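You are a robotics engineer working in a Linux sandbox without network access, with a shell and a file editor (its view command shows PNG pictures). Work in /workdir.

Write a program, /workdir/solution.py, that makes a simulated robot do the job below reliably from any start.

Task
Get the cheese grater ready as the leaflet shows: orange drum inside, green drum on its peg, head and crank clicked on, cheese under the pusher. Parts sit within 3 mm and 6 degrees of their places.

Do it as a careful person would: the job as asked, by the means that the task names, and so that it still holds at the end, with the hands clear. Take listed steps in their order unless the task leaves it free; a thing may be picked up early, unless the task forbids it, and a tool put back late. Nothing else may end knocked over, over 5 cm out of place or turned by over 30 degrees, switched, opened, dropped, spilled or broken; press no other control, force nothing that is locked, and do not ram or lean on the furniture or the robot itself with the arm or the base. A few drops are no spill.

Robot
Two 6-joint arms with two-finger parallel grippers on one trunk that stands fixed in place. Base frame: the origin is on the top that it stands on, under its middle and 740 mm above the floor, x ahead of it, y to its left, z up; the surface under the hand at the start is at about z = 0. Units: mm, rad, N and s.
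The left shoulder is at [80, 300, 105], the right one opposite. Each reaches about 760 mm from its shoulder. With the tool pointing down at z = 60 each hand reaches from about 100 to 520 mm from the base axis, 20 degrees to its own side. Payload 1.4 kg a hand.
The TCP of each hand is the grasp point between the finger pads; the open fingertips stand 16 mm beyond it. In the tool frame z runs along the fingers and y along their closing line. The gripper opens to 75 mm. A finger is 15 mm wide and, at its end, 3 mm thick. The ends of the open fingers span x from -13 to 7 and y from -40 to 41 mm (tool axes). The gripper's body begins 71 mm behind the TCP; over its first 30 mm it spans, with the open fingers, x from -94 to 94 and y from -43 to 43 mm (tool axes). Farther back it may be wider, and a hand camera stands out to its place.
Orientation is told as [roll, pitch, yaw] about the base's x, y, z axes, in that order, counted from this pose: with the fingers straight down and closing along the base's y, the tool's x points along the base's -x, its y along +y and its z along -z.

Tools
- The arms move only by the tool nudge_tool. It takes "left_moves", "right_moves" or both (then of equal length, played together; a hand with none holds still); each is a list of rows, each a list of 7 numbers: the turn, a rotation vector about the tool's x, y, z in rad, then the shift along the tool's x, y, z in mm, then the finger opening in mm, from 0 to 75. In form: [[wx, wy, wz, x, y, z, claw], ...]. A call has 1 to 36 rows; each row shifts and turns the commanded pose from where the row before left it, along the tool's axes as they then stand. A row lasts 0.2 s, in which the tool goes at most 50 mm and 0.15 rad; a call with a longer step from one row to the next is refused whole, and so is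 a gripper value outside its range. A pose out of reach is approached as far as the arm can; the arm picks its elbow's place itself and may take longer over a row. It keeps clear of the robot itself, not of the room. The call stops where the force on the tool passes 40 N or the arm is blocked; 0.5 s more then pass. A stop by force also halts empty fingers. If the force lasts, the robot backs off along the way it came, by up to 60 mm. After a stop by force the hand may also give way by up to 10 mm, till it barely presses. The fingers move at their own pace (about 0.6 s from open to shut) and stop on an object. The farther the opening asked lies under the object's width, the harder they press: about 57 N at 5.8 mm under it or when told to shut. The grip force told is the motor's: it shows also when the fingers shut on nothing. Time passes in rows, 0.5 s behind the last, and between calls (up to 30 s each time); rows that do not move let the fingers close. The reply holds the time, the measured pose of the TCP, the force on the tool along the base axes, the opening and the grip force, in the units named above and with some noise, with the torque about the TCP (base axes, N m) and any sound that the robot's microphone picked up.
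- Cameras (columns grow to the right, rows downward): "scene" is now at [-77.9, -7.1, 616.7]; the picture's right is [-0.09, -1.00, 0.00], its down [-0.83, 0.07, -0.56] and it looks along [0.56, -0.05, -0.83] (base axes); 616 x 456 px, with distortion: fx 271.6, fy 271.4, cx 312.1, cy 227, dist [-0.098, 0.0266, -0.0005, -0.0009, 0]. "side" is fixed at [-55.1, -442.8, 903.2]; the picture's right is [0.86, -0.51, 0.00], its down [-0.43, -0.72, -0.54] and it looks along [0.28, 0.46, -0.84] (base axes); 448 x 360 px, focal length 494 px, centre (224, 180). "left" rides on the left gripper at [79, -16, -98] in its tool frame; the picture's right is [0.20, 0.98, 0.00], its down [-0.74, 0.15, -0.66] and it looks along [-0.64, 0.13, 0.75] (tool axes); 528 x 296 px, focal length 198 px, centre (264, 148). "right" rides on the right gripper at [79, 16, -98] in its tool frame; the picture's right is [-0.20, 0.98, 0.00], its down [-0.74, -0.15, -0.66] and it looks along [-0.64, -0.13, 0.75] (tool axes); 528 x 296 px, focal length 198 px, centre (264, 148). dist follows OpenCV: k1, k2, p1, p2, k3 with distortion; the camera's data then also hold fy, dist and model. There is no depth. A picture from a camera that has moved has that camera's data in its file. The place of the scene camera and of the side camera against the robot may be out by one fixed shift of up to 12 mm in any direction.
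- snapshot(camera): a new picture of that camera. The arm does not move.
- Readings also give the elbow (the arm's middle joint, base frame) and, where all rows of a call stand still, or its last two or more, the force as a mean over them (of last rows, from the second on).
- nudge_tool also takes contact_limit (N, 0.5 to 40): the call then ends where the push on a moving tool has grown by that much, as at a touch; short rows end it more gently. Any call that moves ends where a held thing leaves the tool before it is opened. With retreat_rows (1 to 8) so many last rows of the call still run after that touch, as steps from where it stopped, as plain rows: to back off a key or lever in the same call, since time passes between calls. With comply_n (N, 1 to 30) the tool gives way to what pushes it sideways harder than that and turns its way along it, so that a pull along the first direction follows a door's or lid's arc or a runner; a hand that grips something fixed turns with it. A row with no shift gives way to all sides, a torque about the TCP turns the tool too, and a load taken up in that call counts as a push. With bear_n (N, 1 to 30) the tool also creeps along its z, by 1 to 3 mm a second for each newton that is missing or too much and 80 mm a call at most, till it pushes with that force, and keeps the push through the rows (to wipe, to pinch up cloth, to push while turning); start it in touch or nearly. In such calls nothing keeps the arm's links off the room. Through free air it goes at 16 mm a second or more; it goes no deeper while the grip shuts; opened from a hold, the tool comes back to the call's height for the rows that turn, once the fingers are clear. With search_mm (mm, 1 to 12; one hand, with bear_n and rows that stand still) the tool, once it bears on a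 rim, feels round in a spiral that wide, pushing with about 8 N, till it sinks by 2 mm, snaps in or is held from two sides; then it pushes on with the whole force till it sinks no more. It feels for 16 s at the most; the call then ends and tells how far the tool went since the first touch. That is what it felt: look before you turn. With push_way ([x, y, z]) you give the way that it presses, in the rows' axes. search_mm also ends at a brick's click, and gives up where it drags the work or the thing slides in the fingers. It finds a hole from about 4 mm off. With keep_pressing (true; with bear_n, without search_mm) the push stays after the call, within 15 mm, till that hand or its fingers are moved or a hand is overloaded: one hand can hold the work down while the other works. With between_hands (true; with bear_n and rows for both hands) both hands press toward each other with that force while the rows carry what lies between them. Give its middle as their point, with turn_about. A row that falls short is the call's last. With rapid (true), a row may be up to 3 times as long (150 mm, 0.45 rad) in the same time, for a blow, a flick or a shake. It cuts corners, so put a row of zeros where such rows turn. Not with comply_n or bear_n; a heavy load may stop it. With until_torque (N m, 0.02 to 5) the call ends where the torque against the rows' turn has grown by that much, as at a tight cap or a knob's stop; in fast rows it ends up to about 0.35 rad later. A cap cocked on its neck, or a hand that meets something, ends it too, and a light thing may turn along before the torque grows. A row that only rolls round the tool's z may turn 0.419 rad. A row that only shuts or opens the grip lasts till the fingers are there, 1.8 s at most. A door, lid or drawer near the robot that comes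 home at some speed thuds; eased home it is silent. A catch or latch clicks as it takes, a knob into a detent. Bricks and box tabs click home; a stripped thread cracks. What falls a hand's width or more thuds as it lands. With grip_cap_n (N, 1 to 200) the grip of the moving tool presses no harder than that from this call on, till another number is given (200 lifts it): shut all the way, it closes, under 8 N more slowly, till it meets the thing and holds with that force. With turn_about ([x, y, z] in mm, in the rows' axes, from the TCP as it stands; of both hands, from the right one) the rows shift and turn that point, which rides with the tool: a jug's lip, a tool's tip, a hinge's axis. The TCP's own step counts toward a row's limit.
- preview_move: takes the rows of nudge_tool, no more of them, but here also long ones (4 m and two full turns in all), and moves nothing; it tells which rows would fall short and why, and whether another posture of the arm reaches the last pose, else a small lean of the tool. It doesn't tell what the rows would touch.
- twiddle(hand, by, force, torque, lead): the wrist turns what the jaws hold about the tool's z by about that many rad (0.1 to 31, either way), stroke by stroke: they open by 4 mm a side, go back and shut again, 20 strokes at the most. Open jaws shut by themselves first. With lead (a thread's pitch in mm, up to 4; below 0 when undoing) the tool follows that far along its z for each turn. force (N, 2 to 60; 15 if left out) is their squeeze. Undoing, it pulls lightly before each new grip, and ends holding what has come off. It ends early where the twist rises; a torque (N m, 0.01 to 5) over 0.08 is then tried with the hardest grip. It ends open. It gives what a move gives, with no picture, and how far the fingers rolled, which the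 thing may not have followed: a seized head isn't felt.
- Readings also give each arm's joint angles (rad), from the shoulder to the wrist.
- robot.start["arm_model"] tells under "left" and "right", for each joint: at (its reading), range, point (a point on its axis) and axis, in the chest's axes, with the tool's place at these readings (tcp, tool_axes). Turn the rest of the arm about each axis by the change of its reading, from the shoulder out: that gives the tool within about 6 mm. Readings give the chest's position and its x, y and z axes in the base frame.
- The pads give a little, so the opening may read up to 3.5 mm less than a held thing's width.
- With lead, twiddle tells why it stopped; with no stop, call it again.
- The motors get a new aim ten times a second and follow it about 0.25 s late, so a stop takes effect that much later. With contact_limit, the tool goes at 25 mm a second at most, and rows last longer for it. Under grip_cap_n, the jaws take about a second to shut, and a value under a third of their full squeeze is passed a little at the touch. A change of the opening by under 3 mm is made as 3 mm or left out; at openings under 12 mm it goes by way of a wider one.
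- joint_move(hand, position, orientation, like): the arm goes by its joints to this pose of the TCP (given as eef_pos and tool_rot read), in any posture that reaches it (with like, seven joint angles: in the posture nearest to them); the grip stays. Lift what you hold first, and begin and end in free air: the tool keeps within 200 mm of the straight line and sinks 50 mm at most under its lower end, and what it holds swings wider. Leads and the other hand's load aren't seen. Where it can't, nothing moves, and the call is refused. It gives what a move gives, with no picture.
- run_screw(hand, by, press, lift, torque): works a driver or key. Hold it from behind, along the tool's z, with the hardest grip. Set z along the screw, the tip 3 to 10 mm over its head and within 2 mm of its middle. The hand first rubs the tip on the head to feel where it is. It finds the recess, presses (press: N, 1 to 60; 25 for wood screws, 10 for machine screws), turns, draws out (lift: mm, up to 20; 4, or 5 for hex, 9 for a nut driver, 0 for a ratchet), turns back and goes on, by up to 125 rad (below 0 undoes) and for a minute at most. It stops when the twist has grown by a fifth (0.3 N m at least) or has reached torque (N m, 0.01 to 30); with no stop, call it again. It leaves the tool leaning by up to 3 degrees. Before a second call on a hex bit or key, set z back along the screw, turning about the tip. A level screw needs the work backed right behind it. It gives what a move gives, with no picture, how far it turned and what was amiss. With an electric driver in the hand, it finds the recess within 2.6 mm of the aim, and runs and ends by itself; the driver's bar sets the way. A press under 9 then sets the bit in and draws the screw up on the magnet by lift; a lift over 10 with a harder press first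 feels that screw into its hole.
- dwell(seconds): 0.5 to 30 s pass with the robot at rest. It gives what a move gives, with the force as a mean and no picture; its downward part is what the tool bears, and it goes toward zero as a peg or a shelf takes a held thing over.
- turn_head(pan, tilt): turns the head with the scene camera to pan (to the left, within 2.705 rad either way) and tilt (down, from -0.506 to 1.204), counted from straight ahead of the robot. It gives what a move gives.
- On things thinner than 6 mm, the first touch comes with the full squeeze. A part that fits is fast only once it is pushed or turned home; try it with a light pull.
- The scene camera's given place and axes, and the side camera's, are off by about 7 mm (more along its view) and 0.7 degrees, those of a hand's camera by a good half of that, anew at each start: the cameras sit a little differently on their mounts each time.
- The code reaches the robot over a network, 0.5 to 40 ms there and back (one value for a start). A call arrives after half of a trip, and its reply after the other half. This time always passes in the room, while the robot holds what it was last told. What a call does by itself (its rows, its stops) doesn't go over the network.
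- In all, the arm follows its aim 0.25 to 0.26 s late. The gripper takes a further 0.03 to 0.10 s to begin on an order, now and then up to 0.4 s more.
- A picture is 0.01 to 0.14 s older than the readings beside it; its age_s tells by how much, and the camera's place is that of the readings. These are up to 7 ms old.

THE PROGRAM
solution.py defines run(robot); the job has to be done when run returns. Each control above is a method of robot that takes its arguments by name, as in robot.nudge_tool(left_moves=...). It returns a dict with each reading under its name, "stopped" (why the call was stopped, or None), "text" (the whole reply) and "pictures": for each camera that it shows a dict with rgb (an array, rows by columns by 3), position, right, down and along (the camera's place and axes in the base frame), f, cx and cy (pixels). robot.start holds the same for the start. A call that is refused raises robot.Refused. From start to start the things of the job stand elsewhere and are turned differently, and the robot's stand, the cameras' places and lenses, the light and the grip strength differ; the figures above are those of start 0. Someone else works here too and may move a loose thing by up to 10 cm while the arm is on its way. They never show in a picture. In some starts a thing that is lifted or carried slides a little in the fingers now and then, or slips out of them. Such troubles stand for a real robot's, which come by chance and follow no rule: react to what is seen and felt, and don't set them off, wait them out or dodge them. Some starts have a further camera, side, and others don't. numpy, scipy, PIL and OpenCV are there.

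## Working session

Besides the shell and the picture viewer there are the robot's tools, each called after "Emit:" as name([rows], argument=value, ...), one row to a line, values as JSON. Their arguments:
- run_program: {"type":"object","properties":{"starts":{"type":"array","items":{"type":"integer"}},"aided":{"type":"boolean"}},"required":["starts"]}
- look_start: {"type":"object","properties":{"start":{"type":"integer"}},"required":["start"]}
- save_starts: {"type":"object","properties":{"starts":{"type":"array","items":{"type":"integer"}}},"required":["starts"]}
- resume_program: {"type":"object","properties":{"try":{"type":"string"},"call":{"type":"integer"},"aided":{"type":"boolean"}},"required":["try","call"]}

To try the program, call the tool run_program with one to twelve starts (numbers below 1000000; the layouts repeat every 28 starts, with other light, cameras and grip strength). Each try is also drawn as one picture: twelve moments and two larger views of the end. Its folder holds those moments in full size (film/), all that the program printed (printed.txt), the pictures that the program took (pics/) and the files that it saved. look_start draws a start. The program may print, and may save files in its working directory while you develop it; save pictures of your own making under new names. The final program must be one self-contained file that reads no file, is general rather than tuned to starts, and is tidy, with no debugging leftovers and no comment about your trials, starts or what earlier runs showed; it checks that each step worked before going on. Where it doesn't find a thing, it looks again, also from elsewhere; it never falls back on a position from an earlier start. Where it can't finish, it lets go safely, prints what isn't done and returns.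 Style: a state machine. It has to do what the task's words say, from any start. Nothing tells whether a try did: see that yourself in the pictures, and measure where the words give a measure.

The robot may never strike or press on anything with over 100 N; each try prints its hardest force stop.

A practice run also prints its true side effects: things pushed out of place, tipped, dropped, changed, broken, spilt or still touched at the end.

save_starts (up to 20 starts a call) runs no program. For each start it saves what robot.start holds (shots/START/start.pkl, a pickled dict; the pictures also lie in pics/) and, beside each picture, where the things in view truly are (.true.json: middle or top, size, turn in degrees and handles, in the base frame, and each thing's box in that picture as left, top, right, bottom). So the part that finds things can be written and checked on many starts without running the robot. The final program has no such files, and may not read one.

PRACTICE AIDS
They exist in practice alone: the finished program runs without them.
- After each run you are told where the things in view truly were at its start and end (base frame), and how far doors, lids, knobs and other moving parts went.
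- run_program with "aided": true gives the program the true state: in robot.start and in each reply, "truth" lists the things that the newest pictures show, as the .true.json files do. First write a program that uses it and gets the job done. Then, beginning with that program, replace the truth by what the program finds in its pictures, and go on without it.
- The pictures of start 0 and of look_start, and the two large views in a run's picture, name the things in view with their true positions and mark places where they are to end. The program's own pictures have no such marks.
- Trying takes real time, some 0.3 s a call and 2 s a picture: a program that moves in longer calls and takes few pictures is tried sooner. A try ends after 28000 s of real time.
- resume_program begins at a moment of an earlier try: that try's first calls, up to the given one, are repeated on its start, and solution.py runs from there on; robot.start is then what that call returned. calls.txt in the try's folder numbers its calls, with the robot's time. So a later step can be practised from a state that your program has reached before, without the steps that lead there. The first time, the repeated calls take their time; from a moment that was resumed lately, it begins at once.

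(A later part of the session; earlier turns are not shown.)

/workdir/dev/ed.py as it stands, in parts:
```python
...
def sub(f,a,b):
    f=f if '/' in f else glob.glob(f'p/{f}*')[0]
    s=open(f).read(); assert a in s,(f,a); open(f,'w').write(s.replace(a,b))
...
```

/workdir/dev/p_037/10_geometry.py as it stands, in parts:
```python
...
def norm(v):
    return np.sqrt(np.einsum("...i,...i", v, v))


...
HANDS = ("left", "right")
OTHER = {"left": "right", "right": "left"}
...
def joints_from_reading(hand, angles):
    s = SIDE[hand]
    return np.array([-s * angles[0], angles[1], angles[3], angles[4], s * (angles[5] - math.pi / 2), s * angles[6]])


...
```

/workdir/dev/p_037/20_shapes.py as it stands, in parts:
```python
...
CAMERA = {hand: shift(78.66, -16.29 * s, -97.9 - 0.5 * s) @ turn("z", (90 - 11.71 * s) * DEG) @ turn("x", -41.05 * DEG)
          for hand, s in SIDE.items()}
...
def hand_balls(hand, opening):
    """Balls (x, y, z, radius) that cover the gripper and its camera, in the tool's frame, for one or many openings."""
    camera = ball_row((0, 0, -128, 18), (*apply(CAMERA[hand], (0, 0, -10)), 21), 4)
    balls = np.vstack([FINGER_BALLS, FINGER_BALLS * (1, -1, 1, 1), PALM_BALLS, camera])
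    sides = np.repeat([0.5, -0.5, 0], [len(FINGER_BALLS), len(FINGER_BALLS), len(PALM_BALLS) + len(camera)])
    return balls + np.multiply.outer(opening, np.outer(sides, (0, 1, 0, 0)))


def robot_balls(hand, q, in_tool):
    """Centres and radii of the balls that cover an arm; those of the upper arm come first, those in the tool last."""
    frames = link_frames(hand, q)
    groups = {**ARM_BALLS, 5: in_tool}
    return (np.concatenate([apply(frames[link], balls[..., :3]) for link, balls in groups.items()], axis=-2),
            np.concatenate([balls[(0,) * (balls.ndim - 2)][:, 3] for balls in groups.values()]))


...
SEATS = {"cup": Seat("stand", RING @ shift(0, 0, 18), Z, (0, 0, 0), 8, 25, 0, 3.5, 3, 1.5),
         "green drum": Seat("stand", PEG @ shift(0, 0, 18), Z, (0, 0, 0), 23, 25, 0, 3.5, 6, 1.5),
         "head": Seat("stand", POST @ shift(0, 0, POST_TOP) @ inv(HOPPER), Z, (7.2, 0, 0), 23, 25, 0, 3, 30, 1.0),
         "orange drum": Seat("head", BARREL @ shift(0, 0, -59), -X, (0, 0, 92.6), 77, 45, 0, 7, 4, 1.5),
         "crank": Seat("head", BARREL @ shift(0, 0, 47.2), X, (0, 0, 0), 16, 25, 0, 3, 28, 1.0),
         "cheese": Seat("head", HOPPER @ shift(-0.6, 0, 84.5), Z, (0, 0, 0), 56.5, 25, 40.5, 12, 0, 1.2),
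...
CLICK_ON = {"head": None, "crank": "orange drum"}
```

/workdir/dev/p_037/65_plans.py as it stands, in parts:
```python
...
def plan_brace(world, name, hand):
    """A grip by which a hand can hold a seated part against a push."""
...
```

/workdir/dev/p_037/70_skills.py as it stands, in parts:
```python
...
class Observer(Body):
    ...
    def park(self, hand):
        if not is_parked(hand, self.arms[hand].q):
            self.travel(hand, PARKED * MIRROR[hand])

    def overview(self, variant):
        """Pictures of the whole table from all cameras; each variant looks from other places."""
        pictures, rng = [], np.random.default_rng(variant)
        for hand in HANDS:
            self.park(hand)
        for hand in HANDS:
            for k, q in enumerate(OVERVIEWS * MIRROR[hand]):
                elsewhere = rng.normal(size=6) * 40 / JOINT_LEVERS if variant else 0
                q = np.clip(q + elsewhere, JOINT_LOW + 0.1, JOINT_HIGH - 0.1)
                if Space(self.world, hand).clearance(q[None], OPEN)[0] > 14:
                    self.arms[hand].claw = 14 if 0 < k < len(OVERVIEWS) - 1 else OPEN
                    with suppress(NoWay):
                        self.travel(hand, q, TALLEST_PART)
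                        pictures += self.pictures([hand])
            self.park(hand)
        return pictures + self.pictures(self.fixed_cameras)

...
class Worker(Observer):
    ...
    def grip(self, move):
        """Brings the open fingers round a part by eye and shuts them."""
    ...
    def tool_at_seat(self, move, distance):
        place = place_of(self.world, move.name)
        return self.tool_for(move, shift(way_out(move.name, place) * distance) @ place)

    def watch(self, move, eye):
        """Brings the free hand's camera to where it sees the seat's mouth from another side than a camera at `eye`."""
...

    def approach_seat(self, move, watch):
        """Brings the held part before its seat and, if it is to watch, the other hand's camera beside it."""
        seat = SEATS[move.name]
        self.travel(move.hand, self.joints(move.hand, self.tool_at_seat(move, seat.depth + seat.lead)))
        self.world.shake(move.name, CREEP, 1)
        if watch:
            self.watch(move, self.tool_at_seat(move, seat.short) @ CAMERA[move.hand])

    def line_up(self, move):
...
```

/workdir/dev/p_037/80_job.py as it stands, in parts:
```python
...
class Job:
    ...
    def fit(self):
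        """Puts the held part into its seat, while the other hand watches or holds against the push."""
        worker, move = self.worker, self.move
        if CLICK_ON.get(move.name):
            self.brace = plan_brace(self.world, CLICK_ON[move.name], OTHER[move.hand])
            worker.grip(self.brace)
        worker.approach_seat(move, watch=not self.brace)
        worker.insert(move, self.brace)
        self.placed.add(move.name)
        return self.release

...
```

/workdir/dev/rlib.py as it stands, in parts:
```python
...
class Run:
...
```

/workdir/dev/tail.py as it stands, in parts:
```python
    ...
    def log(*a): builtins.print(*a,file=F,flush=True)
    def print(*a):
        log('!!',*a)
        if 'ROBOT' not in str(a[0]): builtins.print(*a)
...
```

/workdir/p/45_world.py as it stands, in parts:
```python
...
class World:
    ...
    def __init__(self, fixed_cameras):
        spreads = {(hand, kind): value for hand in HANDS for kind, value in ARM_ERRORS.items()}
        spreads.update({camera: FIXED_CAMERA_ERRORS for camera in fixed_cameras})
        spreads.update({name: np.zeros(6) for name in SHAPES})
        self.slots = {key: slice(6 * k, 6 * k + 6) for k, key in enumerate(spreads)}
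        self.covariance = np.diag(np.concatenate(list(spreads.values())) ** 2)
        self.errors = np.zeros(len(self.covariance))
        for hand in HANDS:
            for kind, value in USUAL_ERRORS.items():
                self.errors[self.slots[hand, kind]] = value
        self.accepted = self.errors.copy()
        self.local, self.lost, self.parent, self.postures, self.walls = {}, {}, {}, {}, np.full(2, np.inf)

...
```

```bash
cd /workdir; cat p/10_geometry.py; ls runs/037_start130 runs/037_start130/film; cat dev/tail.py; cat dev/rlib.py
```

```text
# ---------------------------------------------------------------- geometry

X, Y, Z = np.eye(3)
SAME = np.eye(4)
DEG = math.pi / 180


def norm(v):
    return np.sqrt(np.einsum("...i,...i", v, v))


def cross(a, b):
    a, b = np.asarray(a), np.asarray(b)
    return a.take((1, 2, 0), -1) * b.take((2, 0, 1), -1) - a.take((2, 0, 1), -1) * b.take((1, 2, 0), -1)


def unit(v):
    v = np.asarray(v, float)
    return v / (norm(v)[..., None] + 1e-12)


def shift(*offset):
    offset = np.asarray(offset if len(offset) == 3 else offset[0], float)
    T = np.tile(SAME, offset.shape[:-1] + (1, 1))
    T[..., :3, 3] = offset
    return T


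def turn(axis, angle):
    """Turn (or array of turns) about the x, y or z axis."""
    i = ("xyz".index(axis) + 1) % 3
    j = (i + 1) % 3
    T = np.tile(SAME, np.shape(angle) + (1, 1))
    T[..., i, i] = T[..., j, j] = np.cos(angle)
    T[..., j, i] = np.sin(angle)
    T[..., i, j] = -T[..., j, i]
    return T


def all_round(n):
    return turn("z", np.arange(n) * 2 * math.pi / n)


def inv(T):
    return np.linalg.inv(T)


def apply(T, points):
    """Points (3 or n x 3) taken through a pose or through each of an array of poses."""
    points = np.asarray(points, float)
    if points.ndim == 1:
        return T[..., :3, :3] @ points + T[..., :3, 3]
    return points @ np.swapaxes(T[..., :3, :3], -1, -2) + T[..., None, :3, 3]


def from_step(step):
    """Pose of a rotation vector and a shift."""
    T = shift(step[3:])
    T[:3, :3] = cv2.Rodrigues(np.array(step[:3], float))[0]
    return T


def to_step(T):
    return np.concatenate([Rotation.from_matrix(T[..., :3, :3]).as_rotvec(), T[..., :3, 3]], axis=-1)


def aligning(a, b):
    """The least turn that takes direction a to direction b."""
    return from_step([*(unit(cross(a, b)) * angle_between(a, b)), 0, 0, 0])


def angle_between(a, b):
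    return np.arctan2(norm(cross(a, b)), np.sum(np.multiply(a, b), axis=-1))


def about(point, T):
    return shift(point) @ T @ shift(-np.asarray(point))


def twists(T):
    """Rows: how space moves (spin, speed at the origin) for unit turns about and shifts along the axes of T."""
    rows = np.zeros((6, 6))
    rows[:3, :3] = rows[3:, 3:] = T[:3, :3].T
    rows[:3, 3:] = cross(T[:3, 3], T[:3, :3].T)
    return rows


def spread(angle, distance):
    return np.repeat([angle, distance], 3).astype(float)


def heading(T):
    return math.atan2(T[1, 0], T[0, 0])


def wrap(angle):
    return (angle + math.pi) % (2 * math.pi) - math.pi


def pick_evenly(weights, n):
    """n indices, each as often as its weight asks."""
    return np.searchsorted(np.cumsum(weights), (np.arange(n) + 0.5) / n * weights.sum())


def grid(*axes):
    return np.stack(np.meshgrid(*axes, indexing="ij"), axis=-1).reshape(-1, len(axes)).astype(float)


# ---------------------------------------------------------------- arm kinematics

HANDS = ("left", "right")
OTHER = {"left": "right", "right": "left"}
SIDE = {"left": 1.0, "right": -1.0}
BASE = {hand: shift(60, 300 * side, 0) for hand, side in SIDE.items()}
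TOOL_DOWN = turn("y", math.pi)
SHOULDER, UPPER_ARM, FOREARM, WRIST_LINK, WRIST_TO_TCP = (20, 0, 105), 264, (245, 0, 60), 74, (44, 0, 166.3)
JOINT_AXES = (2, 1, 1, 1, 0, 2)
JOINT_LOW = np.array([-2.583, -1.535, 0.42, -1.535, -1.44, -2.059])
JOINT_HIGH = np.array([2.583, 2.059, 3.054, 1.535, 1.44, 2.059])
JOINT_LEVERS = np.array([400, 450, 400, 220, 170, 90])


def joints_from_reading(hand, angles):
    s = SIDE[hand]
    return np.array([-s * angles[0], angles[1], angles[3], angles[4], s * (angles[5] - math.pi / 2), s * angles[6]])


def link_frames(hand, q):
    """Frames of turret, upper arm, forearm, wrist link, wrist housing and tool."""
    turret = BASE[hand] @ turn("z", q[..., 0])
    upper = turret @ shift(SHOULDER) @ turn("y", q[..., 1])
    fore = upper @ shift(0, 0, UPPER_ARM) @ turn("y", q[..., 2] - math.pi / 2)
    link = fore @ shift(FOREARM) @ turn("y", q[..., 3] - math.pi / 2)
    housing = link @ shift(0, 0, -WRIST_LINK) @ turn("x", q[..., 4])
    tool = housing @ turn("z", q[..., 5]) @ (TOOL_DOWN @ shift(WRIST_TO_TCP))
    return turret, upper, fore, link, housing, tool


def forward(hand, q):
    return link_frames(hand, q)[-1]


def joint_twists(hand, q):
    frames = link_frames(hand, q)
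    return np.array([twists(frames[min(j, 4)])[axis] for j, axis in enumerate(JOINT_AXES)])


def joint_torques(hand, q, force, point):
    """What a force at a point does at each joint, in N m."""
    return joint_twists(hand, q) @ np.r_[cross(point, force), force] / 1000


def joint_room(q):
    return np.minimum(q - JOINT_LOW, JOINT_HIGH - q).min(axis=-1)


def joint_distance(a, b):
    """About how far the arm's parts travel between two postures."""
    return norm((a - b) * JOINT_LEVERS)


def inverse(hand, T):
    """Joint angles for tool poses; joint_room of them is negative where a pose is out of reach."""
    wrist = apply(T, -np.array(WRIST_TO_TCP)) - BASE[hand][:3, 3]
    yaw = np.arctan2(wrist[..., 1], wrist[..., 0])
    M = turn("z", -yaw) @ T @ TOOL_DOWN
    pitch, roll = np.arctan2(M[..., 0, 2], M[..., 2, 2]), np.arctan2(M[..., 1, 0], M[..., 1, 1])
    lean = np.arcsin(np.clip(-M[..., 1, 2], -1, 1))
    out = np.hypot(wrist[..., 0], wrist[..., 1]) - SHOULDER[0] + WRIST_LINK * np.sin(pitch)
    up = wrist[..., 2] - SHOULDER[2] + WRIST_LINK * np.cos(pitch)
    fore = norm(FOREARM)
    bend = np.arccos(np.clip((out ** 2 + up ** 2 - UPPER_ARM ** 2 - fore ** 2) / (2 * UPPER_ARM * fore), -1, 1))
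    shoulder = np.arctan2(out, up) - np.arctan2(fore * np.sin(bend), UPPER_ARM + fore * np.cos(bend))
    elbow = bend + math.atan2(FOREARM[2], FOREARM[0])
    return np.stack([yaw, shoulder, elbow, wrap(pitch + math.pi - shoulder - elbow), lean, roll], axis=-1)


def own_weight_torques(hand, q):
    masses = ((1, 1.2, (0, 0, 130)), (2, 1.0, (120, 0, 50)), (3, 0.45, (0, 0, -50)), (4, 0.4, (0, 0, 0)),
              (5, 0.7, (-35, 0, -95)))
    frames, axes, total = link_frames(hand, q), joint_twists(hand, q), np.zeros(6)
    for link, kg, centre in masses:
        weight = -9.81 * kg * Z
        total[:link + 1] += axes[:link + 1] @ np.r_[cross(apply(frames[link], centre), weight), weight] / 1000
    return total


runs/037_start130:
calls.txt
events.pkl
film
film.png
log.pkl
pics
printed.txt
solution.py
trace.txt
trims.pkl

runs/037_start130/film:
00_0s.png
01_44s.png
02_77s.png
03_147s.png
04_212s.png
05_320s.png
06_508s.png
07_707s.png
08_911s.png
09_1040s.png
10_1206s.png
11_1379s.png


# ---- dev only
np.set_printoptions(precision=1,suppress=True,linewidth=200)
TN={'grater stand':'stand','catch cup':'cup','coarse drum':'orange drum','fine drum':'green drum','cheddar cube':'cheese','food pusher':'pusher','grater head':'head','grater crank':'crank','short beech board':'board','cheese grater leaflet':'leaflet'}
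NT={v:k for k,v in TN.items()}
def fmt(v): return '('+' '.join(f'{x:.1f}' for x in np.ravel(v))+')'
MOST_TROUBLES=11
def run(robot):
    import builtins,sys
    global print
    resumed=robot.start['clock']>1
    if resumed:
        robot.start['pictures']={}
        for c in ('scene','right','left','side'):
            with suppress(Exception): robot.start['pictures'][c]=robot.snapshot(camera=c)['pictures'][c]
    F=open('trace.txt','w'); rec=Recorder(robot); snaps=[]; t0=time.process_time()
    def log(*a): builtins.print(*a,file=F,flush=True)
    def print(*a):
        log('!!',*a)
        if 'ROBOT' not in str(a[0]): builtins.print(*a)
    def versus(w,n):
        t=rec.truth.get(NT[n]); s=''
        if n not in w.local: return ' unknown'
        T=w.pose(n); c=apply(T,SHAPES[n].mesh.centre)
        if n in SEATS and SEATS[n].host in w.local:
            a,o=standing_out(w,n); ang=SHAPES[n].mismatch(T,place_of(w,n))[1]/DEG
            if norm(a)<25 and o<150:
                s+=f' aside{fmt(a)} out {o:.1f} ang {ang:.1f}'
                h=rec.truth.get(NT[SEATS[n].host])
                if t and h:
                    H=shift(h['centre'])@turn('z',h['yaw']*DEG)@shift(-SHAPES[SEATS[n].host].mesh.centre)
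                    s+=' TRUE'+fmt(t['centre']-apply(H@SEATS[n].pose,SHAPES[n].mesh.centre))
        if t:
            per={'board':180,'pusher':180,'cheese':90}.get(n,360)
            dy=0 if SHAPES[n].round else (heading(T)/DEG-t['yaw']+per/2)%per-per/2
            tilt=angle_between(T[:3,2],Z)/DEG if n!='cheese' else math.acos(min(1,abs(T[2,:3]).max()))/DEG
            s+=f' err{fmt(c-t["centre"])} dyaw {dy:.1f} tilt {tilt:.1f}/{t["tilt"]:.0f}'
        return s
    def snap(tag,pictures):
        snaps.append((tag,len(rec.log)-1,pickle.dumps({**vars(job.world),'postures':{h:tuple(p) for h,p in job.world.postures.items()}}),
                      [(p.camera,p.index,{h:tuple(v) for h,v in p.postures.items()}) for p in pictures]))
    pi=Picture.__init__
    def pinit(self,*a): pi(self,*a); self.index=max(i for i in range(max(0,len(rec.log)-5),len(rec.log)) if self.camera in rec.log[i][2]["pictures"])
    Picture.__init__=pinit
    up=World.update
    def update(self,pictures,watched):
        snap('before '+','.join(watched),pictures); sc=up(self,pictures,watched); snap('after',pictures)
        low=' '.join(f'{n}:{s.share:.2f}/{s.count:.0f}' for n,s in sc.items() if n not in watched and s.count>25 and s.share<.4)
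        for k,n in enumerate(watched): log(f'  [{len(rec.log)-1}] {n} {sc[n].share:.2f}/{sc[n].count:.0f}'+versus(self,n)+(' LOW '+low if low and not k else ''))
        return sc
    World.update=update
    fe=find_everything
    def fe2(f,p):
        job.worker.world=w=fe(f,p)
        for n in SEATS if resumed else ():
            if in_seat(w,n):
                w.attach(n,SEATS[n].host)
                if n=='head': job.worker.locked.add(n)
        snap('after',p)
        for n in SHAPES: log('  found',n,versus(w,n))
        log('  walls',w.walls)
        return w
    globals()['find_everything']=fe2
    def wrapm(cls,name,pre):
        f=getattr(cls,name)
        def g(self,*a,**k):
            pre(self,*a,**k); return f(self,*a,**k)
        g.__name__=name; setattr(cls,name,g)
    def state(name):
        def pre(self):
            m=self.move
            log(f'{name.upper()} [{len(rec.log)-1}] t={rec.clock:.0f} cpu={time.process_time()-t0:.0f}'+(f' {m.name} {m.hand} seated={m.seated} cost {m.cost:.1f} w{m.grip.width:.0f} at{fmt(m.grip.pose[:3,3])} z{fmt((m.source@m.grip.pose)[:3,2])}->{fmt((m.target@m.grip.pose)[:3,2])} {fmt(m.source[:3,3])}->{fmt(m.target[:3,3])}' if name=='take' else ''))
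        wrapm(Job,name,pre)
    for n,f in list(vars(Job).items()):
        if callable(f) and f.__code__.co_argcount==1 and n not in ('run','todo'): state(n)
    wrapm(Worker,'push',lambda s,m,f,b: log(f'    push {f:.1f}') if f else 0)
    wrapm(Worker,'line_up',lambda s,m: log('    line up'))
    sd=Body.send
    def send(self,rows,**o):
        try: sd(self,rows,**o)
        finally:
            r=rec.log[-1][2]
            for h in rows:
                if norm(self.arms[h].force_now)>2 and self.arms[h].force_now[2]<5: log('      ft',h,r.get(h+'_ft_force'),r.get(h+'_ft_torque'),'want',fmt(-self.arms[h].force_now))
    Body.send=send
    events=[]; depth=[0]
    def ev(name):
        f=getattr(World,name)
        def g(self,*a):
            if not depth[0] and name!='update' and snaps and self is job.world: events.append((len(snaps),name,({h:tuple(p) for h,p in a[0].items()},) if name=='follow' else a))
            depth[0]+=1
            try: return f(self,*a)
            finally: depth[0]-=1
        setattr(World,name,g)
    for n in ('follow','attach','loosen','shake','update','put','forget'): ev(n)
    trims=[]
    wrapm(Observer,'trim',lambda s,h: trims.append((len(rec.log)-1,h,sys._getframe(2).f_code.co_name,*[getattr(s.arms[h],k).copy() for k in ('goal','q','way','aim','trim')],s.arms[h].load(s.arms[h].q),own_weight_torques(h,s.arms[h].q))))
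    sc_=Body.set_claw
    def set_claw(self,hand,opening,*a,**k):
        sc_(self,hand,opening,*a,**k); log(f'  [{len(rec.log)-1}] claw {hand} {opening:.0f} -> {self.arms[hand].width} force {rec.log[-1][2].get(hand+"_finger_force")}')
    Body.set_claw=set_claw
    try:
        job=Job(rec)
        if resumed: job.rise=job.survey
        job.run()
    except Exception: log(traceback.format_exc()); print(traceback.format_exc()[-200:])
    finally:
        for n in SEATS: log('  END',n,versus(job.world,n))
        builtins.print(f'calls {len(rec.log)} clock {rec.clock:.0f} cpu {time.process_time()-t0:.0f}')
        pickle.dump((rec.log,snaps),open('log.pkl','wb')); pickle.dump(events,open('events.pkl','wb')); pickle.dump(trims,open('trims.pkl','wb'))
"""replay of dev runs"""
from vlib import *
class Run:
    def __init__(s,run,start):
        s.dir=f'/workdir/runs/{int(run):03d}_start{start}'
        s.log,s.snaps=pickle.load(open(s.dir+'/log.pkl','rb'))
        s.G={c:balancing_gains(cv2.imdecode(d['rgb'],1)) for c,d in s.log[0][2]['pictures'].items()}
    def pic(s,c,i,po):
        d=s.log[i][2]['pictures'][c]; p=Picture(c,{**d,'rgb':cv2.imdecode(d['rgb'],1)},s.G[c],{h:Posture(*v) for h,v in po.items()}); p.index=i; return p
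    def at(s,i,tag='after'):
        t,k,w,P=[x for x in s.snaps if x[1]>=i and x[0].startswith(tag)][0]
        W=World([]); vars(W).update(pickle.loads(w)); W.postures={h:Posture(*v) for h,v in W.postures.items()}; s.watched=[n for n in t[7:].split(',') if n]
        return W,[s.pic(*p) for p in P]
    def truth(s,i):
        tr={}
        for _,_,r in s.log[:i+1]:
            for t in r.get('truth') or []:
                if t['name'] in TN: tr[TN[t['name']]]=t
        return tr
if __name__=='__main__':
    # rlib.py run start idx[:name[:radius[:x,y,z]]] ...
    R=Run(*sys.argv[1:3]); ims=[]
    for a in sys.argv[3:]:
        a=a.split(':'); w,P=R.at(int(a[0]))
        for p in P:
            if len(a)==1: ims.append(overlay(w,p,text=f'{p.index} {p.camera}')); continue
            n=[n for n in SHAPES if n.startswith(a[1])][0]; rad=float(a[2]) if len(a)>2 else SHAPES[n].mesh.radius*1.2
            c=apply(inv(w.camera(p)[0])@w.pose(n),eval(a[3]) if len(a)>3 else SHAPES[n].mesh.centre); u=p.pixels(c); r=rad*p.f/c[2]
            if c[2]>10 and (u>0).all() and (u<p.size).all():
                ims.append(overlay(w,p,None,200/r,(*(u-r),*(u+r)),text=f'{p.index} {p.camera}'))
                if os.environ.get('RAW'): ims.append(overlay(w,p,['leaflet'],200/r,(*(u-r),*(u+r)),gain=float(os.environ['RAW']),text=' '))
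    mont(ims,min(len(ims),3 if len(a)==1 else 4),'/workdir/dev/v.png')
```

```bash
cd /workdir/dev; cat > meet.py <<'E'
from rlib import *
R=Run(*sys.argv[1:3])
a,b=int(sys.argv[3]),int(sys.argv[4])
for i in range(a,b):
    n,k,r=R.log[i]
    if 'left_joint angles' not in r: continue
    q={h:joints_from_reading(h,r[h+'_joint angles']) for h in HANDS}
    B={h:robot_balls(h,q[h],hand_balls(h,r[h+'_grip_width'])) for h in HANDS}
    d=norm(B['left'][0][:,None]-B['right'][0][None])-B['left'][1][:,None]-B['right'][1][None]
    j=np.unravel_index(d.argmin(),d.shape)
    print(i,n,[x for x in k if 'moves' in x],f'gap {d.min():.0f}',j,B['left'][0][j[0]].round(),B['left'][1][j[0]],B['right'][0][j[1]].round(),B['right'][1][j[1]],r['left_eef_pos'],r['right_eef_pos'],[x[:60] for x in r if 'reach' in x],r['stopped'])
E
OMP_NUM_THREADS=1 python3 meet.py 37 130 583 604; OMP_NUM_THREADS=1 python3 meet.py 37 130 690 717; grep -n "ARM_BALLS\|def hand_balls\|def robot_balls\|TRUNK_BALLS\|ARM_FOOT" -A4 ../p/20_shapes.py | head -80
```

```text
583 nudge_tool ['right_moves'] gap 72 (np.int64(62), np.int64(14)) [202. 272. 327.] 11.89 [214. 195. 226.] 44.0 [226.8, 335.2, 288.9] [303.4, 133.8, 79.6] [] None
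585 nudge_tool ['left_moves'] gap 6 (np.int64(86), np.int64(85)) [318. 158. 232.] 21.0 [309. 120. 206.] 20.0 [313.6, 23.6, 206.8] [303.9, 133.8, 80.6] [] None
587 nudge_tool ['left_moves'] gap -22 (np.int64(85), np.int64(85)) [316. 114. 221.] 20.0 [310. 114. 204.] 20.0 [319.7, -1.5, 168.0] [302.8, 127.1, 78.7] [] None
589 nudge_tool ['left_moves'] gap -26 (np.int64(85), np.int64(85)) [316. 109. 215.] 20.0 [310. 111. 203.] 20.0 [317.9, -7.6, 165.0] [301.8, 124.5, 77.3] [] None
591 nudge_tool ['left_moves'] gap -26 (np.int64(85), np.int64(85)) [316. 109. 215.] 20.0 [310. 111. 203.] 20.0 [317.6, -8.3, 165.1] [301.8, 124.2, 77.2] [] None
593 nudge_tool ['left_moves'] gap -26 (np.int64(85), np.int64(85)) [316. 109. 215.] 20.0 [310. 111. 203.] 20.0 [317.6, -8.5, 165.1] [301.8, 124.1, 77.1] ['left hand out of reach, approached as far as the arm can'] None
594 nudge_tool ['left_moves', 'right_moves'] gap -26 (np.int64(85), np.int64(85)) [316. 108. 215.] 20.0 [310. 111. 203.] 20.0 [317.6, -8.5, 165.1] [301.8, 124.0, 77.1] ['left hand out of reach, approached as far as the arm can', 'right hand out of reach, approached as far as the arm can'] None
595 nudge_tool ['left_moves', 'right_moves'] gap -24 (np.int64(85), np.int64(85)) [315. 112. 216.] 20.0 [310. 108. 201.] 20.0 [318.5, -3.3, 163.2] [300.7, 121.7, 75.0] ['left hand out of reach, approached as far as the arm can', 'right hand out of reach, approached as far as the arm can'] stopped in row 1 (left hand): the arm was blocked (hand on the other arm); the commanded pose is now the measured one
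596 nudge_tool ['left_moves'] gap -24 (np.int64(85), np.int64(85)) [315. 112. 216.] 20.0 [310. 109. 201.] 20.0 [318.1, -3.7, 163.2] [300.7, 121.8, 75.0] [] None
597 nudge_tool ['left_moves'] gap -24 (np.int64(85), np.int64(85)) [315. 112. 216.] 20.0 [310. 109. 201.] 20.0 [317.9, -3.9, 163.3] [300.7, 121.8, 75.0] [] None
598 nudge_tool ['left_moves', 'right_moves'] gap 2 (np.int64(86), np.int64(85)) [317. 148. 228.] 21.0 [311. 109. 210.] 20.0 [308.6, 12.5, 210.6] [306.8, 121.1, 83.9] [] stopped in row 7 (right hand): the held thing left the tool; the commanded pose is now the measured one
599 nudge_tool ['left_moves', 'right_moves'] gap -12 (np.int64(86), np.int64(85)) [318. 136. 227.] 21.0 [313. 109. 218.] 20.0 [303.1, -0.1, 217.0] [308.6, 121.7, 92.0] [] None
600 nudge_tool ['right_moves'] gap -13 (np.int64(86), np.int64(85)) [318. 136. 227.] 21.0 [314. 109. 224.] 20.0 [303.1, -0.1, 217.0] [309.2, 122.3, 97.1] [] None
601 nudge_tool ['right_moves'] gap -13 (np.int64(86), np.int64(85)) [318. 136. 227.] 21.0 [314. 109. 224.] 20.0 [303.0, -0.2, 217.0] [309.3, 122.3, 97.2] [] None
602 nudge_tool ['right_moves'] gap -13 (np.int64(86), np.int64(85)) [318. 136. 227.] 21.0 [314. 109. 224.] 20.0 [303.0, -0.2, 217.0] [309.4, 122.3, 97.3] [] None
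603 nudge_tool ['right_moves'] gap -21 (np.int64(85), np.int64(85)) [313. 122. 253.] 20.0 [309. 108. 241.] 20.0 [303.0, -0.2, 217.1] [305.7, 121.8, 115.6] [] None
690 nudge_tool ['right_moves'] gap 83 (np.int64(0), np.int64(86)) [ 76. 286. 109.] 52.0 [155. 157.  73.] 21.0 [225.4, 334.9, 289.1] [281.5, 122.7, 34.1] [] None
691 nudge_tool ['right_moves'] gap 56 (np.int64(66), np.int64(14)) [195. 236. 343.] 12.399999999999999 [247. 186. 256.] 44.0 [225.4, 334.9, 289.1] [281.8, 121.7, 79.1] [] None
693 nudge_tool ['left_moves'] gap 3 (np.int64(86), np.int64(73)) [319. 160. 232.] 21.0 [302. 146. 195.] 19.0 [315.3, 25.6, 205.2] [282.2, 121.7, 79.8] [] None
695 nudge_tool ['left_moves'] gap -5 (np.int64(86), np.int64(73)) [319. 153. 225.] 21.0 [302. 146. 195.] 19.0 [314.3, 18.5, 198.8] [282.3, 121.7, 80.0] ['left hand out of reach, approached as far as the arm can'] None
696 nudge_tool ['left_moves', 'right_moves'] gap -6 (np.int64(86), np.int64(73)) [319. 153. 223.] 21.0 [301. 147. 194.] 19.0 [314.6, 18.5, 195.8] [281.8, 121.9, 79.5] [] stopped in row 2 (left hand): the arm was blocked (arm near the other arm); the commanded pose is now the measured one
697 nudge_tool ['left_moves', 'right_moves'] gap -8 (np.int64(86), np.int64(73)) [319. 152. 223.] 21.0 [301. 145. 197.] 19.0 [314.4, 18.3, 195.6] [281.3, 120.5, 81.7] ['left hand out of reach, approached as far as the arm can'] None
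698 nudge_tool ['left_moves'] gap -7 (np.int64(86), np.int64(73)) [319. 152. 223.] 21.0 [301. 146. 196.] 19.0 [314.4, 18.3, 195.7] [281.3, 120.4, 81.6] [] None
699 nudge_tool ['left_moves'] gap -8 (np.int64(86), np.int64(73)) [319. 152. 223.] 21.0 [301. 145. 197.] 19.0 [314.4, 18.3, 195.7] [281.4, 120.4, 81.7] [] None
700 nudge_tool ['left_moves'] gap -6 (np.int64(86), np.int64(73)) [319. 155. 224.] 21.0 [301. 145. 197.] 19.0 [314.7, 20.6, 197.1] [281.4, 120.4, 81.8] ['left hand out of reach, approached as far as the arm can'] None
701 nudge_tool ['left_moves', 'right_moves'] gap -4 (np.int64(86), np.int64(73)) [319. 155. 228.] 21.0 [302. 144. 199.] 19.0 [314.7, 21.1, 200.9] [281.0, 120.4, 83.9] ['left hand out of reach, approached as far as the arm can'] None
702 nudge_tool ['right_moves'] gap -3 (np.int64(86), np.int64(73)) [319. 156. 229.] 21.0 [301. 144. 199.] 19.0 [315.0, 21.1, 202.2] [280.8, 119.7, 84.1] [] None
703 nudge_tool ['left_moves'] gap -0 (np.int64(86), np.int64(73)) [320. 155. 232.] 21.0 [301. 144. 199.] 19.0 [315.2, 20.7, 204.7] [280.8, 119.7, 84.2] ['left hand out of reach, approached as far as the arm can'] None
704 nudge_tool ['left_moves', 'right_moves'] gap 0 (np.int64(86), np.int64(73)) [320. 156. 232.] 21.0 [301. 144. 199.] 19.0 [315.9, 22.0, 205.2] [280.8, 119.8, 84.3] ['left hand out of reach, approached as far as the arm can'] None
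705 nudge_tool ['right_moves'] gap 1 (np.int64(86), np.int64(73)) [320. 157. 232.] 21.0 [301. 144. 199.] 19.0 [316.2, 22.3, 205.3] [280.4, 119.6, 84.2] ['right hand out of reach, approached as far as the arm can'] None
706 nudge_tool ['right_moves'] gap -0 (np.int64(86), np.int64(73)) [320. 157. 232.] 21.0 [300. 144. 200.] 19.0 [316.2, 22.3, 205.3] [280.6, 119.5, 84.4] ['right hand out of reach, approached as far as the arm can'] None
707 nudge_tool ['right_moves'] gap -1 (np.int64(86), np.int64(73)) [320. 157. 232.] 21.0 [301. 144. 201.] 19.0 [316.2, 22.4, 205.3] [280.4, 119.6, 85.4] [] None
708 nudge_tool ['right_moves'] gap -2 (np.int64(86), np.int64(73)) [320. 157. 232.] 21.0 [301. 143. 202.] 19.0 [316.2, 22.4, 205.3] [280.4, 119.6, 86.5] [] None
709 nudge_tool ['right_moves'] gap -3 (np.int64(65), np.int64(71)) [266.  63. 232.] 11.89 [277.  85. 218.] 19.0 [316.2, 22.4, 205.4] [264.5, 120.9, 105.5] ['right hand out of reach, approached as far as the arm can'] None
710 nudge_tool ['left_moves'] gap 8 (np.int64(81), np.int64(11)) [283. 104. 379.] 38.0 [203. 108. 342.] 42.0 [334.5, 33.0, 249.3] [264.4, 121.1, 105.6] ['left hand out of reach, approached as far as the arm can'] None
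711 nudge_tool ['left_moves', 'right_moves'] gap 9 (np.int64(81), np.int64(11)) [283. 105. 380.] 38.0 [202. 108. 343.] 42.0 [335.5, 34.6, 250.4] [263.4, 120.7, 106.0] ['left hand out of reach, approached as far as the arm can'] None
712 nudge_tool ['left_moves'] gap 15 (np.int64(66), np.int64(10)) [244.  30. 336.] 12.399999999999999 [188.  68. 347.] 41.0 [338.8, 35.9, 268.7] [263.3, 120.7, 106.2] ['left hand out of reach, approached as far as the arm can'] None
713 nudge_tool ['left_moves', 'right_moves'] gap 15 (np.int64(66), np.int64(10)) [244.  30. 336.] 12.399999999999999 [188.  68. 347.] 41.0 [338.8, 36.2, 268.6] [263.3, 120.7, 106.4] ['left hand out of reach, approached as far as the arm can'] None
714 nudge_tool ['left_moves'] gap 15 (np.int64(66), np.int64(10)) [245.  31. 336.] 12.399999999999999 [188.  68. 347.] 41.0 [339.5, 37.1, 268.3] [263.3, 120.8, 106.4] ['left hand out of reach, approached as far as the arm can'] None
715 nudge_tool ['left_moves', 'right_moves'] gap 15 (np.int64(66), np.int64(10)) [245.  31. 336.] 12.399999999999999 [188.  68. 347.] 41.0 [339.5, 37.1, 268.3] [263.2, 120.8, 106.4] ['left hand out of reach, approached as far as the arm can'] None
716 nudge_tool ['left_moves'] gap 15 (np.int64(66), np.int64(10)) [245.  31. 336.] 12.399999999999999 [188.  68. 347.] 41.0 [339.6, 37.2, 268.4] [263.2, 120.8, 106.5] ['left hand out of reach, approached as far as the arm can'] None
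162:ARM_BALLS = {1: np.vstack([(0, -12, 5, 52), (0, 12, 5, 52), ball_row((0, 0, 60, 42), (0, 0, 200, 42), 4),
163-                           (0, 0, 258, 52)]),
164-             2: np.vstack([ball_row((70, 0, 60, 38), (240, 0, 60, 42), 5), (15, 0, 52, 52)]),
165-             3: np.array([(40, 0, -38, 38), (66, 0, -70, 44)], float)}
166:TRUNK_BALLS = np.vstack([(0, 0, 20, 66), (0, 0, 60, 62), ball_row((-8, 0, 110, 32), (-170, 0, 560, 32), 12),
167-                         *[(60, 300 * s, z, 48) for s in (1, -1) for z in (15, 55)]])
168:ARM_FOOT = Prism(88, 218, 0, 65)
169-
170-
171:def hand_balls(hand, opening):
172-    """Balls (x, y, z, radius) that cover the gripper and its camera, in the tool's frame, for one or many openings."""
173-    camera = ball_row((0, 0, -128, 18), (*apply(CAMERA[hand], (0, 0, -10)), 21), 4)
174-    balls = np.vstack([FINGER_BALLS, FINGER_BALLS * (1, -1, 1, 1), PALM_BALLS, camera])
175-    sides = np.repeat([0.5, -0.5, 0], [len(FINGER_BALLS), len(FINGER_BALLS), len(PALM_BALLS) + len(camera)])
--
179:def robot_balls(hand, q, in_tool):
180-    """Centres and radii of the balls that cover an arm; those of the upper arm come first, those in the tool last."""
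181-    frames = link_frames(hand, q)
182:    groups = {**ARM_BALLS, 5: in_tool}
183-    return (np.concatenate([apply(frames[link], balls[..., :3]) for link, balls in groups.items()], axis=-2),
184-            np.concatenate([balls[(0,) * (balls.ndim - 2)][:, 3] for balls in groups.values()]))
185-
186-
```

View /workdir/runs/037_start130/film/11_1379s.png

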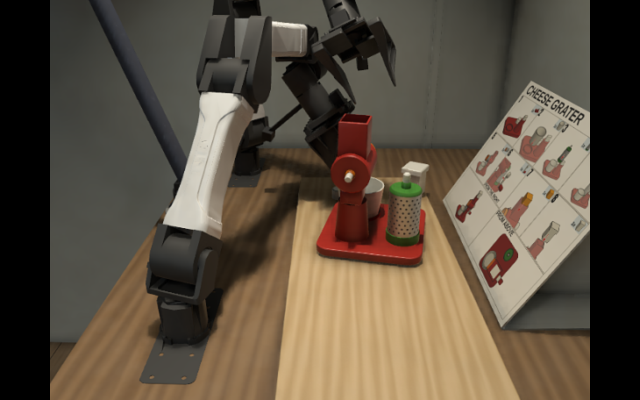

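```bash
cd /workdir/dev; cat > e.py <<'E'
from ed import *
sub('80','''        if CLICK_ON.get(move.name):
            self.brace = plan_brace(self.world, CLICK_ON[move.name], OTHER[move.hand])
            worker.grip(self.brace)
        worker.approach_seat(move, watch=not self.brace)
''','''        worker.approach_seat(move)
        if CLICK_ON.get(move.name):
            self.brace = plan_brace(self.world, CLICK_ON[move.name], OTHER[move.hand])
            worker.grip(self.brace)
        else:
            worker.watch(move, worker.tool_at_seat(move, SEATS[move.name].short) @ CAMERA[move.hand])
''')
sub('70','''    def approach_seat(self, move, watch):
        """Brings the held part before its seat and, if it is to watch, the other hand's camera beside it."""
''','''    def approach_seat(self, move):
        """Brings the held part before its seat."""
''')
sub('70','''        if watch:
            self.watch(move, self.tool_at_seat(move, seat.short) @ CAMERA[move.hand])
''','')
sub('70','''    def overview(self, variant):''','''    def park_both(self):
        """An arm that is hemmed in by the other one gets a second turn after it."""
        with suppress(Trouble):
            self.park("left")
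        self.park("right")
        self.park("left")

    def overview(self, variant):''')
sub('70','''        for hand in HANDS:
            self.park(hand)
        for hand in HANDS:
            for k, q''','''        self.park_both()
        for hand in HANDS:
            for k, q''')
sub('80','''        for hand in HANDS:
            self.worker.park(hand)
        return self.report''','''        self.worker.park_both()
        return self.report''')
E
python3 e.py; cd ..; grep -n "approach_seat" dev/*.py; bash dev/build.sh; cat p/45_world.py
```

```text
dev/e.py:5:        worker.approach_seat(move, watch=not self.brace)
dev/e.py:6:''','''        worker.approach_seat(move)
dev/e.py:13:sub('70','''    def approach_seat(self, move, watch):
dev/e.py:15:''','''    def approach_seat(self, move):
dev/sol_023.py:1770:    def approach_seat(self, move, watch):
dev/sol_023.py:1951:        worker.approach_seat(move, watch=not self.brace)
2434 solution.py
# ---------------------------------------------------------------- the estimate of where everything is

# What is unknown of each arm, six numbers apiece, with their spreads: the joints' zero points, their sag under torque,
# their play, what changes from posture to posture, and the poses of the arm's base and of its camera's mount.
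ARM_ERRORS = {"zero": np.array([0.3, 0.3, 0.3, 2.6, 0.9, 2.4]) * DEG,
              "sag": np.array([0.02, 0.04, 0.04, 0.3, 0.3, 0.2]) * DEG,
              "play": np.full(6, 0.08 * DEG),
              "drift": np.array([0.08, 0.08, 0.08, 0.2, 0.2, 0.2]) * DEG,
              "base": np.array([0.25 * DEG, 0.3 * DEG, 0.1 * DEG, 10, 3.5, 2]),
              "mount": np.array([0.3 * DEG, 0.3 * DEG, 0.3 * DEG, 2.1, 2.1, 3.8])}
USUAL_ERRORS = {"sag": np.array([0, 0, 0, 0.2, 0.2, 0.2]) * DEG, "play": 0.13 * DEG,
                "base": (0, -0.85 * DEG, 0, 0, 0, 0)}
FIXED_CAMERA_ERRORS = np.array([0.6 * DEG, 0.6 * DEG, 0.6 * DEG, 7, 7, 9])
EDGE_BIAS, SIZE_BIAS = spread(0.25 * DEG, 0.15), 0.8
CREEP, PLAY, JOLT = spread(0.1 * DEG, 0.1), spread(1.5 * DEG, 1.2), spread(4 * DEG, 4)
SLIP, SLIDE = np.array([0, 1.5 * DEG, 0, 1, 0, 1]), np.array([0.6 * DEG, 0.6 * DEG, 4 * DEG, 4, 4, 1.5])
SURE_FIT, GOOD_FIT, FAIR_FIT, POOR_FIT = 0.78, 0.68, 0.5, 0.38

Score = namedtuple("Score", "count share")
Thing = namedtuple("Thing", "mesh pose motion")
Match = namedtuple("Match", "weight pull count clear")


class World:
    """A Kalman filter over the errors of arms and cameras and over the parts' poses, fed with edges seen in pictures.

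    A part's pose is kept against its parent: a hand, another part, or None for the table. A `motion` tells how a frame
    moves with each of the filter's numbers.
    """

    def __init__(self, fixed_cameras):
        spreads = {(hand, kind): value for hand in HANDS for kind, value in ARM_ERRORS.items()}
        spreads.update({camera: FIXED_CAMERA_ERRORS for camera in fixed_cameras})
        spreads.update({name: np.zeros(6) for name in SHAPES})
        self.slots = {key: slice(6 * k, 6 * k + 6) for k, key in enumerate(spreads)}
        self.covariance = np.diag(np.concatenate(list(spreads.values())) ** 2)
        self.errors = np.zeros(len(self.covariance))
        for hand in HANDS:
            for kind, value in USUAL_ERRORS.items():
                self.errors[self.slots[hand, kind]] = value
        self.accepted = self.errors.copy()
        self.local, self.lost, self.parent, self.postures, self.walls = {}, {}, {}, {}, np.full(2, np.inf)

    def error(self, *key):
        return self.errors[self.slots[key if len(key) > 1 else key[0]]]

    def motion(self, rows):
        motion = np.zeros((len(self.errors), 6))
        for key, value in rows.items():
            motion[self.slots[key]] = value
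        return motion

    def base(self, hand):
        """What takes an arm's nominal frames to the true ones."""
        return about(BASE[hand][:3, 3], from_step(self.error(hand, "base")))

    def joint_errors(self, hand, posture):
        """How far the joints stand from their readings, and the share of each kind of error in that."""
        shares = {"zero": np.ones(6), "drift": np.ones(6), "sag": posture.torque,
                  "play": np.clip(posture.torque / 0.1 - posture.way, -1, 1)}
        return sum(share * self.error(hand, kind) for kind, share in shares.items()), shares

    def frame(self, key, postures):
        """Pose and motion of a hand's tool or of a part."""
        if key is None:
            return SAME, self.motion({})
        if key in HANDS:
            off, shares = self.joint_errors(key, postures[key])
            q = postures[key].q + off
            axes = joint_twists(key, q)
            rows = {(key, kind): share[:, None] * axes for kind, share in shares.items()}
            return self.base(key) @ forward(key, q), self.motion({(key, "base"): twists(BASE[key]), **rows})
        above, motion = self.frame(self.parent[key], postures)
        centre = SHAPES[key].mesh.centre
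        T = above @ self.local[key] @ about(centre, from_step(self.error(key)))
        return T, motion + self.motion({key: twists(T @ shift(centre))})

    def pose(self, key):
        return self.frame(key, self.postures)[0]

    def carrier(self, name):
        """The hand that carries a part, if any."""
        return self.carrier(self.parent[name]) if name in self.local else name

    def camera(self, picture):
        if picture.camera in HANDS:
            tool, motion = self.frame(picture.camera, picture.postures)
            key, mount = (picture.camera, "mount"), tool @ CAMERA[picture.camera]
        else:
            key, mount, motion = picture.camera, picture.given, 0
        return mount @ from_step(self.error(key)), motion + self.motion({key: twists(mount)})

    def family(self, name):
        """A part and all that sit on it."""
        return [name] + [each for child in self.parent if self.parent[child] == name for each in self.family(child)]

    def is_joined(self, name):
        """Whether a part sits on another or bears one."""
        return self.parent[name] in SHAPES or name in self.parent.values()

    def put(self, name, T, doubt):
        """Sets a part, with what sat on it, on the table anew, forgetting all that was known of its pose."""
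        slot = self.slots[name]
        self.local.update({each: self.lost.pop(each) for each in self.family(name) if each in self.lost})
        self.local[name], self.parent[name] = T, None
        self.errors[slot] = self.accepted[slot] = self.covariance[slot] = self.covariance[:, slot] = 0
        self.loosen(name, doubt)

    def forget(self, name):
        """Takes a part and what sits on it out of the world, noting where it was."""
        if name in self.local:
            self.attach(name, None)
            self.lost.update({each: self.local.pop(each) for each in self.family(name)})

    def loosen(self, key, doubt, axes=None):
        """Adds doubt to six of the numbers. That of a part may be given along other axes than its own."""
        ways = np.diag(doubt)
        if axes is not None:
            ways = ways @ twists(axes) @ inv(twists(self.pose(key) @ shift(SHAPES[key].mesh.centre)))
        self.covariance[self.slots[key], self.slots[key]] += ways.T @ ways

    def shake(self, name, doubt, slip):
        """Allows for a part having moved and, if it is held, having slid and swivelled between the fingers."""
        self.loosen(name, doubt)
        if self.parent[name] in HANDS:
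            self.loosen(name, slip * SLIP, self.pose(self.parent[name]))

    def jolt(self, name):
        """Allows for a part having been knocked. One that lies on the table by itself then slides along it."""
        if self.carrier(name) or self.is_joined(name):
            self.shake(name, JOLT, 4)
        else:
            self.loosen(name, SLIDE, shift(apply(self.pose(name), SHAPES[name].mesh.centre)))
        if self.carrier(name):
            self.loosen((self.carrier(name), "drift"), 3 * ARM_ERRORS["drift"])

    def attach(self, name, parent):
        """Leaves a part where it is, but from now on it moves with another parent."""
        T, motion = self.frame(name, self.postures)
        above, carried = self.frame(parent, self.postures)
        slot, change = self.slots[name], np.eye(len(self.errors))
        change[slot] = ((motion - carried) @ inv(motion[slot])).T
        self.local[name], self.parent[name] = inv(above) @ T, parent
        self.errors[slot] = self.accepted[slot] = 0
        self.covariance = change @ self.covariance @ change.T

    def guide(self, name):
        """Takes in that a part which has slid well into its seat is held in line by it, but for some play."""
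        seat = SEATS[name]
        (T, motion), (host, carried) = self.frame(name, self.postures), self.frame(seat.host, self.postures)
        tip = SHAPES[name].twin_near(T, host @ seat.pose) @ shift(seat.tip)
        off, across = to_step(inv(host @ seat.pose @ shift(seat.tip)) @ tip), [0, 1, 3, 4]
        if seat.push and abs(off[5]) < seat.depth - 8 and norm(off[:2]) < 0.25 and norm(off[3:5]) < 12:
            slopes = ((motion - carried) @ inv(twists(tip)))[:, across]
            gain = self.covariance @ slopes @ inv(slopes.T @ self.covariance @ slopes + np.diag(PLAY[across] ** 2))
            self.accepted = self.errors - gain @ off[across]
            self.errors, self.covariance = self.accepted.copy(), self.covariance - gain @ slopes.T @ self.covariance

    def follow(self, postures):
        """Takes note that the arms have moved."""
        for hand, old in self.postures.items():
            slot, kept = self.slots[hand, "drift"], math.exp(-norm(postures[hand].q - old.q) / 0.4)
            self.errors[slot] = self.accepted[slot] = self.errors[slot] * kept
            self.covariance[slot] *= kept
            self.covariance[:, slot] *= kept
            self.loosen((hand, "drift"), ARM_ERRORS["drift"] * math.sqrt(1 - kept ** 2))
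            self.loosen((hand, "drift"), ARM_ERRORS["sag"] * (postures[hand].torque - old.torque) * kept)
        self.postures = postures

    def mark_robot(self, picture):
        """Has a picture note where the robot blocks its view, unless that is still up to date."""
        to_camera, balls, radii = inv(self.camera(picture)[0]), [], []
        if norm(to_step(to_camera @ picture.marked_from) / spread(0.005, 2)) < 1:
            return
        picture.marked_from = inv(to_camera)
        for hand, posture in picture.postures.items():
            in_tool = PALM_BALLS[:0] if hand == picture.camera else hand_balls(hand, posture.width)
            centres, sizes = robot_balls(hand, posture.q + self.joint_errors(hand, posture)[0], in_tool)
            balls.append(apply(to_camera @ self.base(hand), centres))
            radii.append(sizes)
        tool = self.frame(picture.camera if picture.camera in HANDS else None, picture.postures)[0]
        picture.mark_robot(np.vstack([*balls, apply(to_camera, TRUNK_BALLS[:, :3])]),
                           np.concatenate([*radii, TRUNK_BALLS[:, 3]]), to_camera @ tool)

    def things(self, picture):
        things = {name: Thing(SHAPES[name].mesh, *self.frame(name, picture.postures)) for name in self.local}
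        things.update({hand: Thing(gripper_mesh(picture.postures[hand].width), *self.frame(hand, picture.postures))
                       for hand in HANDS})
        return things

    def visible_edges(self, picture, names):
        """For each named thing in view, the edge samples that nothing hides."""
        self.mark_robot(picture)
        camera, things, found = self.camera(picture)[0], self.things(picture), {}
        for name in names:
            mesh, T = things[name].mesh, inv(camera) @ things[name].pose
            if apply(T, mesh.centre)[2] < -mesh.radius:
                continue
            points, ways, faces, outline = mesh.edge_samples(inv(T)[:3, 3], (3 if mesh.radius < 200 else 6) / picture.f)
            seen = apply(T, points)
            keep = picture.shows(picture.pixels(seen), seen[:, 2] - (25 if name in HANDS else 0))
            if name in HANDS:
                keep &= outline & (points[:, 2] > -50)
            for other in things.values():
                if keep.any():
                    back = inv(other.pose) @ camera
                    keep[keep] = ~other.mesh.hides(back[:3, 3], apply(back, seen[keep]))
            if keep.sum() >= 8:
                found[name] = points[keep], ways[keep], mesh.colours[faces[keep]], outline[keep]
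        return found

    def match(self, picture, camera, name, edges, narrowing):
        """Looks for a thing's edges near where they should be: what that says of the filter's numbers."""
        points, ways, colours, outline = edges
        pose, motion = self.frame(name, picture.postures)
        middle = points.mean(0)
        motion = (motion - camera[1]) @ inv(twists(pose @ shift(middle)))
        T = inv(camera[0]) @ pose
        seen = apply(T, points)
        pixels, depth = picture.pixels(seen), np.maximum(seen[:, 2:], 10)
        normals = unit(picture.pixels(apply(T, points + 0.1 * ways)) - pixels)[:, ::-1] * (-1, 1)
        slopes = np.c_[normals, -(normals * seen[:, :2] / depth).sum(1)] * picture.f / depth @ T[:3, :3]
        slopes = np.c_[cross(points - middle, slopes), slopes]
        unsure = math.sqrt((slopes @ (motion.T @ self.covariance @ motion) * slopes).sum(1).mean() + 0.1)
        reach = max(3, round(min(3 * unsure, 30) * narrowing))
        offsets, clear = picture.find_edges(pixels, normals, colours, outline, reach)
        if name not in HANDS:
            clear *= picture.shows(pixels + normals * offsets[:, None], depth[:, 0])
        scale = reach / 4
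        weights = clear / (scale ** 2 + offsets ** 2) / 4
        weight = slopes.T @ (slopes * weights[:, None])
        ranging = np.r_[0, 0, 0, seen.mean(0) @ T[:3, :3]] * SIZE_BIAS / norm(pixels.std(0))
        bias = np.diag(EDGE_BIAS * max(1, depth.mean() / 130)) ** 2 + np.outer(ranging, ranging)
        trust = motion @ inv(np.eye(6) + weight @ bias)
        return Match(trust @ weight @ motion.T, trust @ (slopes.T @ (weights * offsets)), len(points),
                     (np.minimum(2 * clear, 1) * (abs(offsets) < 1.3)).sum())

    def fit(self, pictures, names, rounds=7, first=1.0):
        """Moves the estimate till the named things' edges lie on those in the pictures.

        Returns the weight of that evidence, and for each thing its count of edge samples and the share that was found.
        """
        for k in range(rounds):
            if k % 3 == 0:
                views = [self.visible_edges(picture, names) for picture in pictures]
            weight, pull, tally = np.zeros_like(self.covariance), 0, {name: np.zeros(2) for name in names}
            for picture, view in zip(pictures, views):
                camera = self.camera(picture)
                for name, edges in view.items():
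                    match = self.match(picture, camera, name, edges, first * (0.1 / first) ** (k / (rounds - 2)))
                    weight, pull = weight + match.weight, pull + match.pull
                    tally[name] += match.count, match.clear
            pull = pull + weight @ (self.errors - self.accepted)
            step = self.covariance @ np.linalg.solve(np.eye(len(pull)) + weight @ self.covariance, pull)
            self.errors = self.accepted + step
        return weight, {name: Score(count, clear / (count + 5)) for name, (count, clear) in tally.items()}

    def accept(self, weight):
        """Keeps the last fit."""
        covariance = self.covariance @ inv(np.eye(len(weight)) + weight @ self.covariance)
        self.covariance, self.accepted = (covariance + covariance.T) / 2, self.errors.copy()

    def reject(self):
        self.errors = self.accepted.copy()

    def update(self, pictures, watched):
        """Takes in new pictures, allowing for a jolt to the watched parts and to those that they sit on.

        Returns each thing's count and share of edges.
        """
        names = [*HANDS, *(name for name in self.local if name != "leaflet")]
        watched = [name for name in self.local if set(self.family(name)) & set(watched)]
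        for name in self.local.keys() - SCENERY:
            self.shake(name, CREEP, 0.3)
        trial = deepcopy(self)
        for name in watched:
            trial.jolt(name)
        for name in filter(self.local.__contains__, SEATS):
            if SEATS[name].host in self.local:
                self.guide(name)
                trial.guide(name)
        scores = self.fit(pictures, names)[1]
        for name, score in trial.fit(pictures, names, 9)[1].items() if watched else ():
            gain = (score.share - scores[name].share) * math.sqrt(score.count + 1)
            if name in watched and gain > (1.6 if self.is_joined(name) else 0.8):
                self.jolt(name)
                self.errors[self.slots[name]], scores[name] = trial.error(name), score
        self.accept(self.fit(pictures, [name for name in names if scores[name].share > POOR_FIT], 4, first=0.2)[0])
        return scores
```

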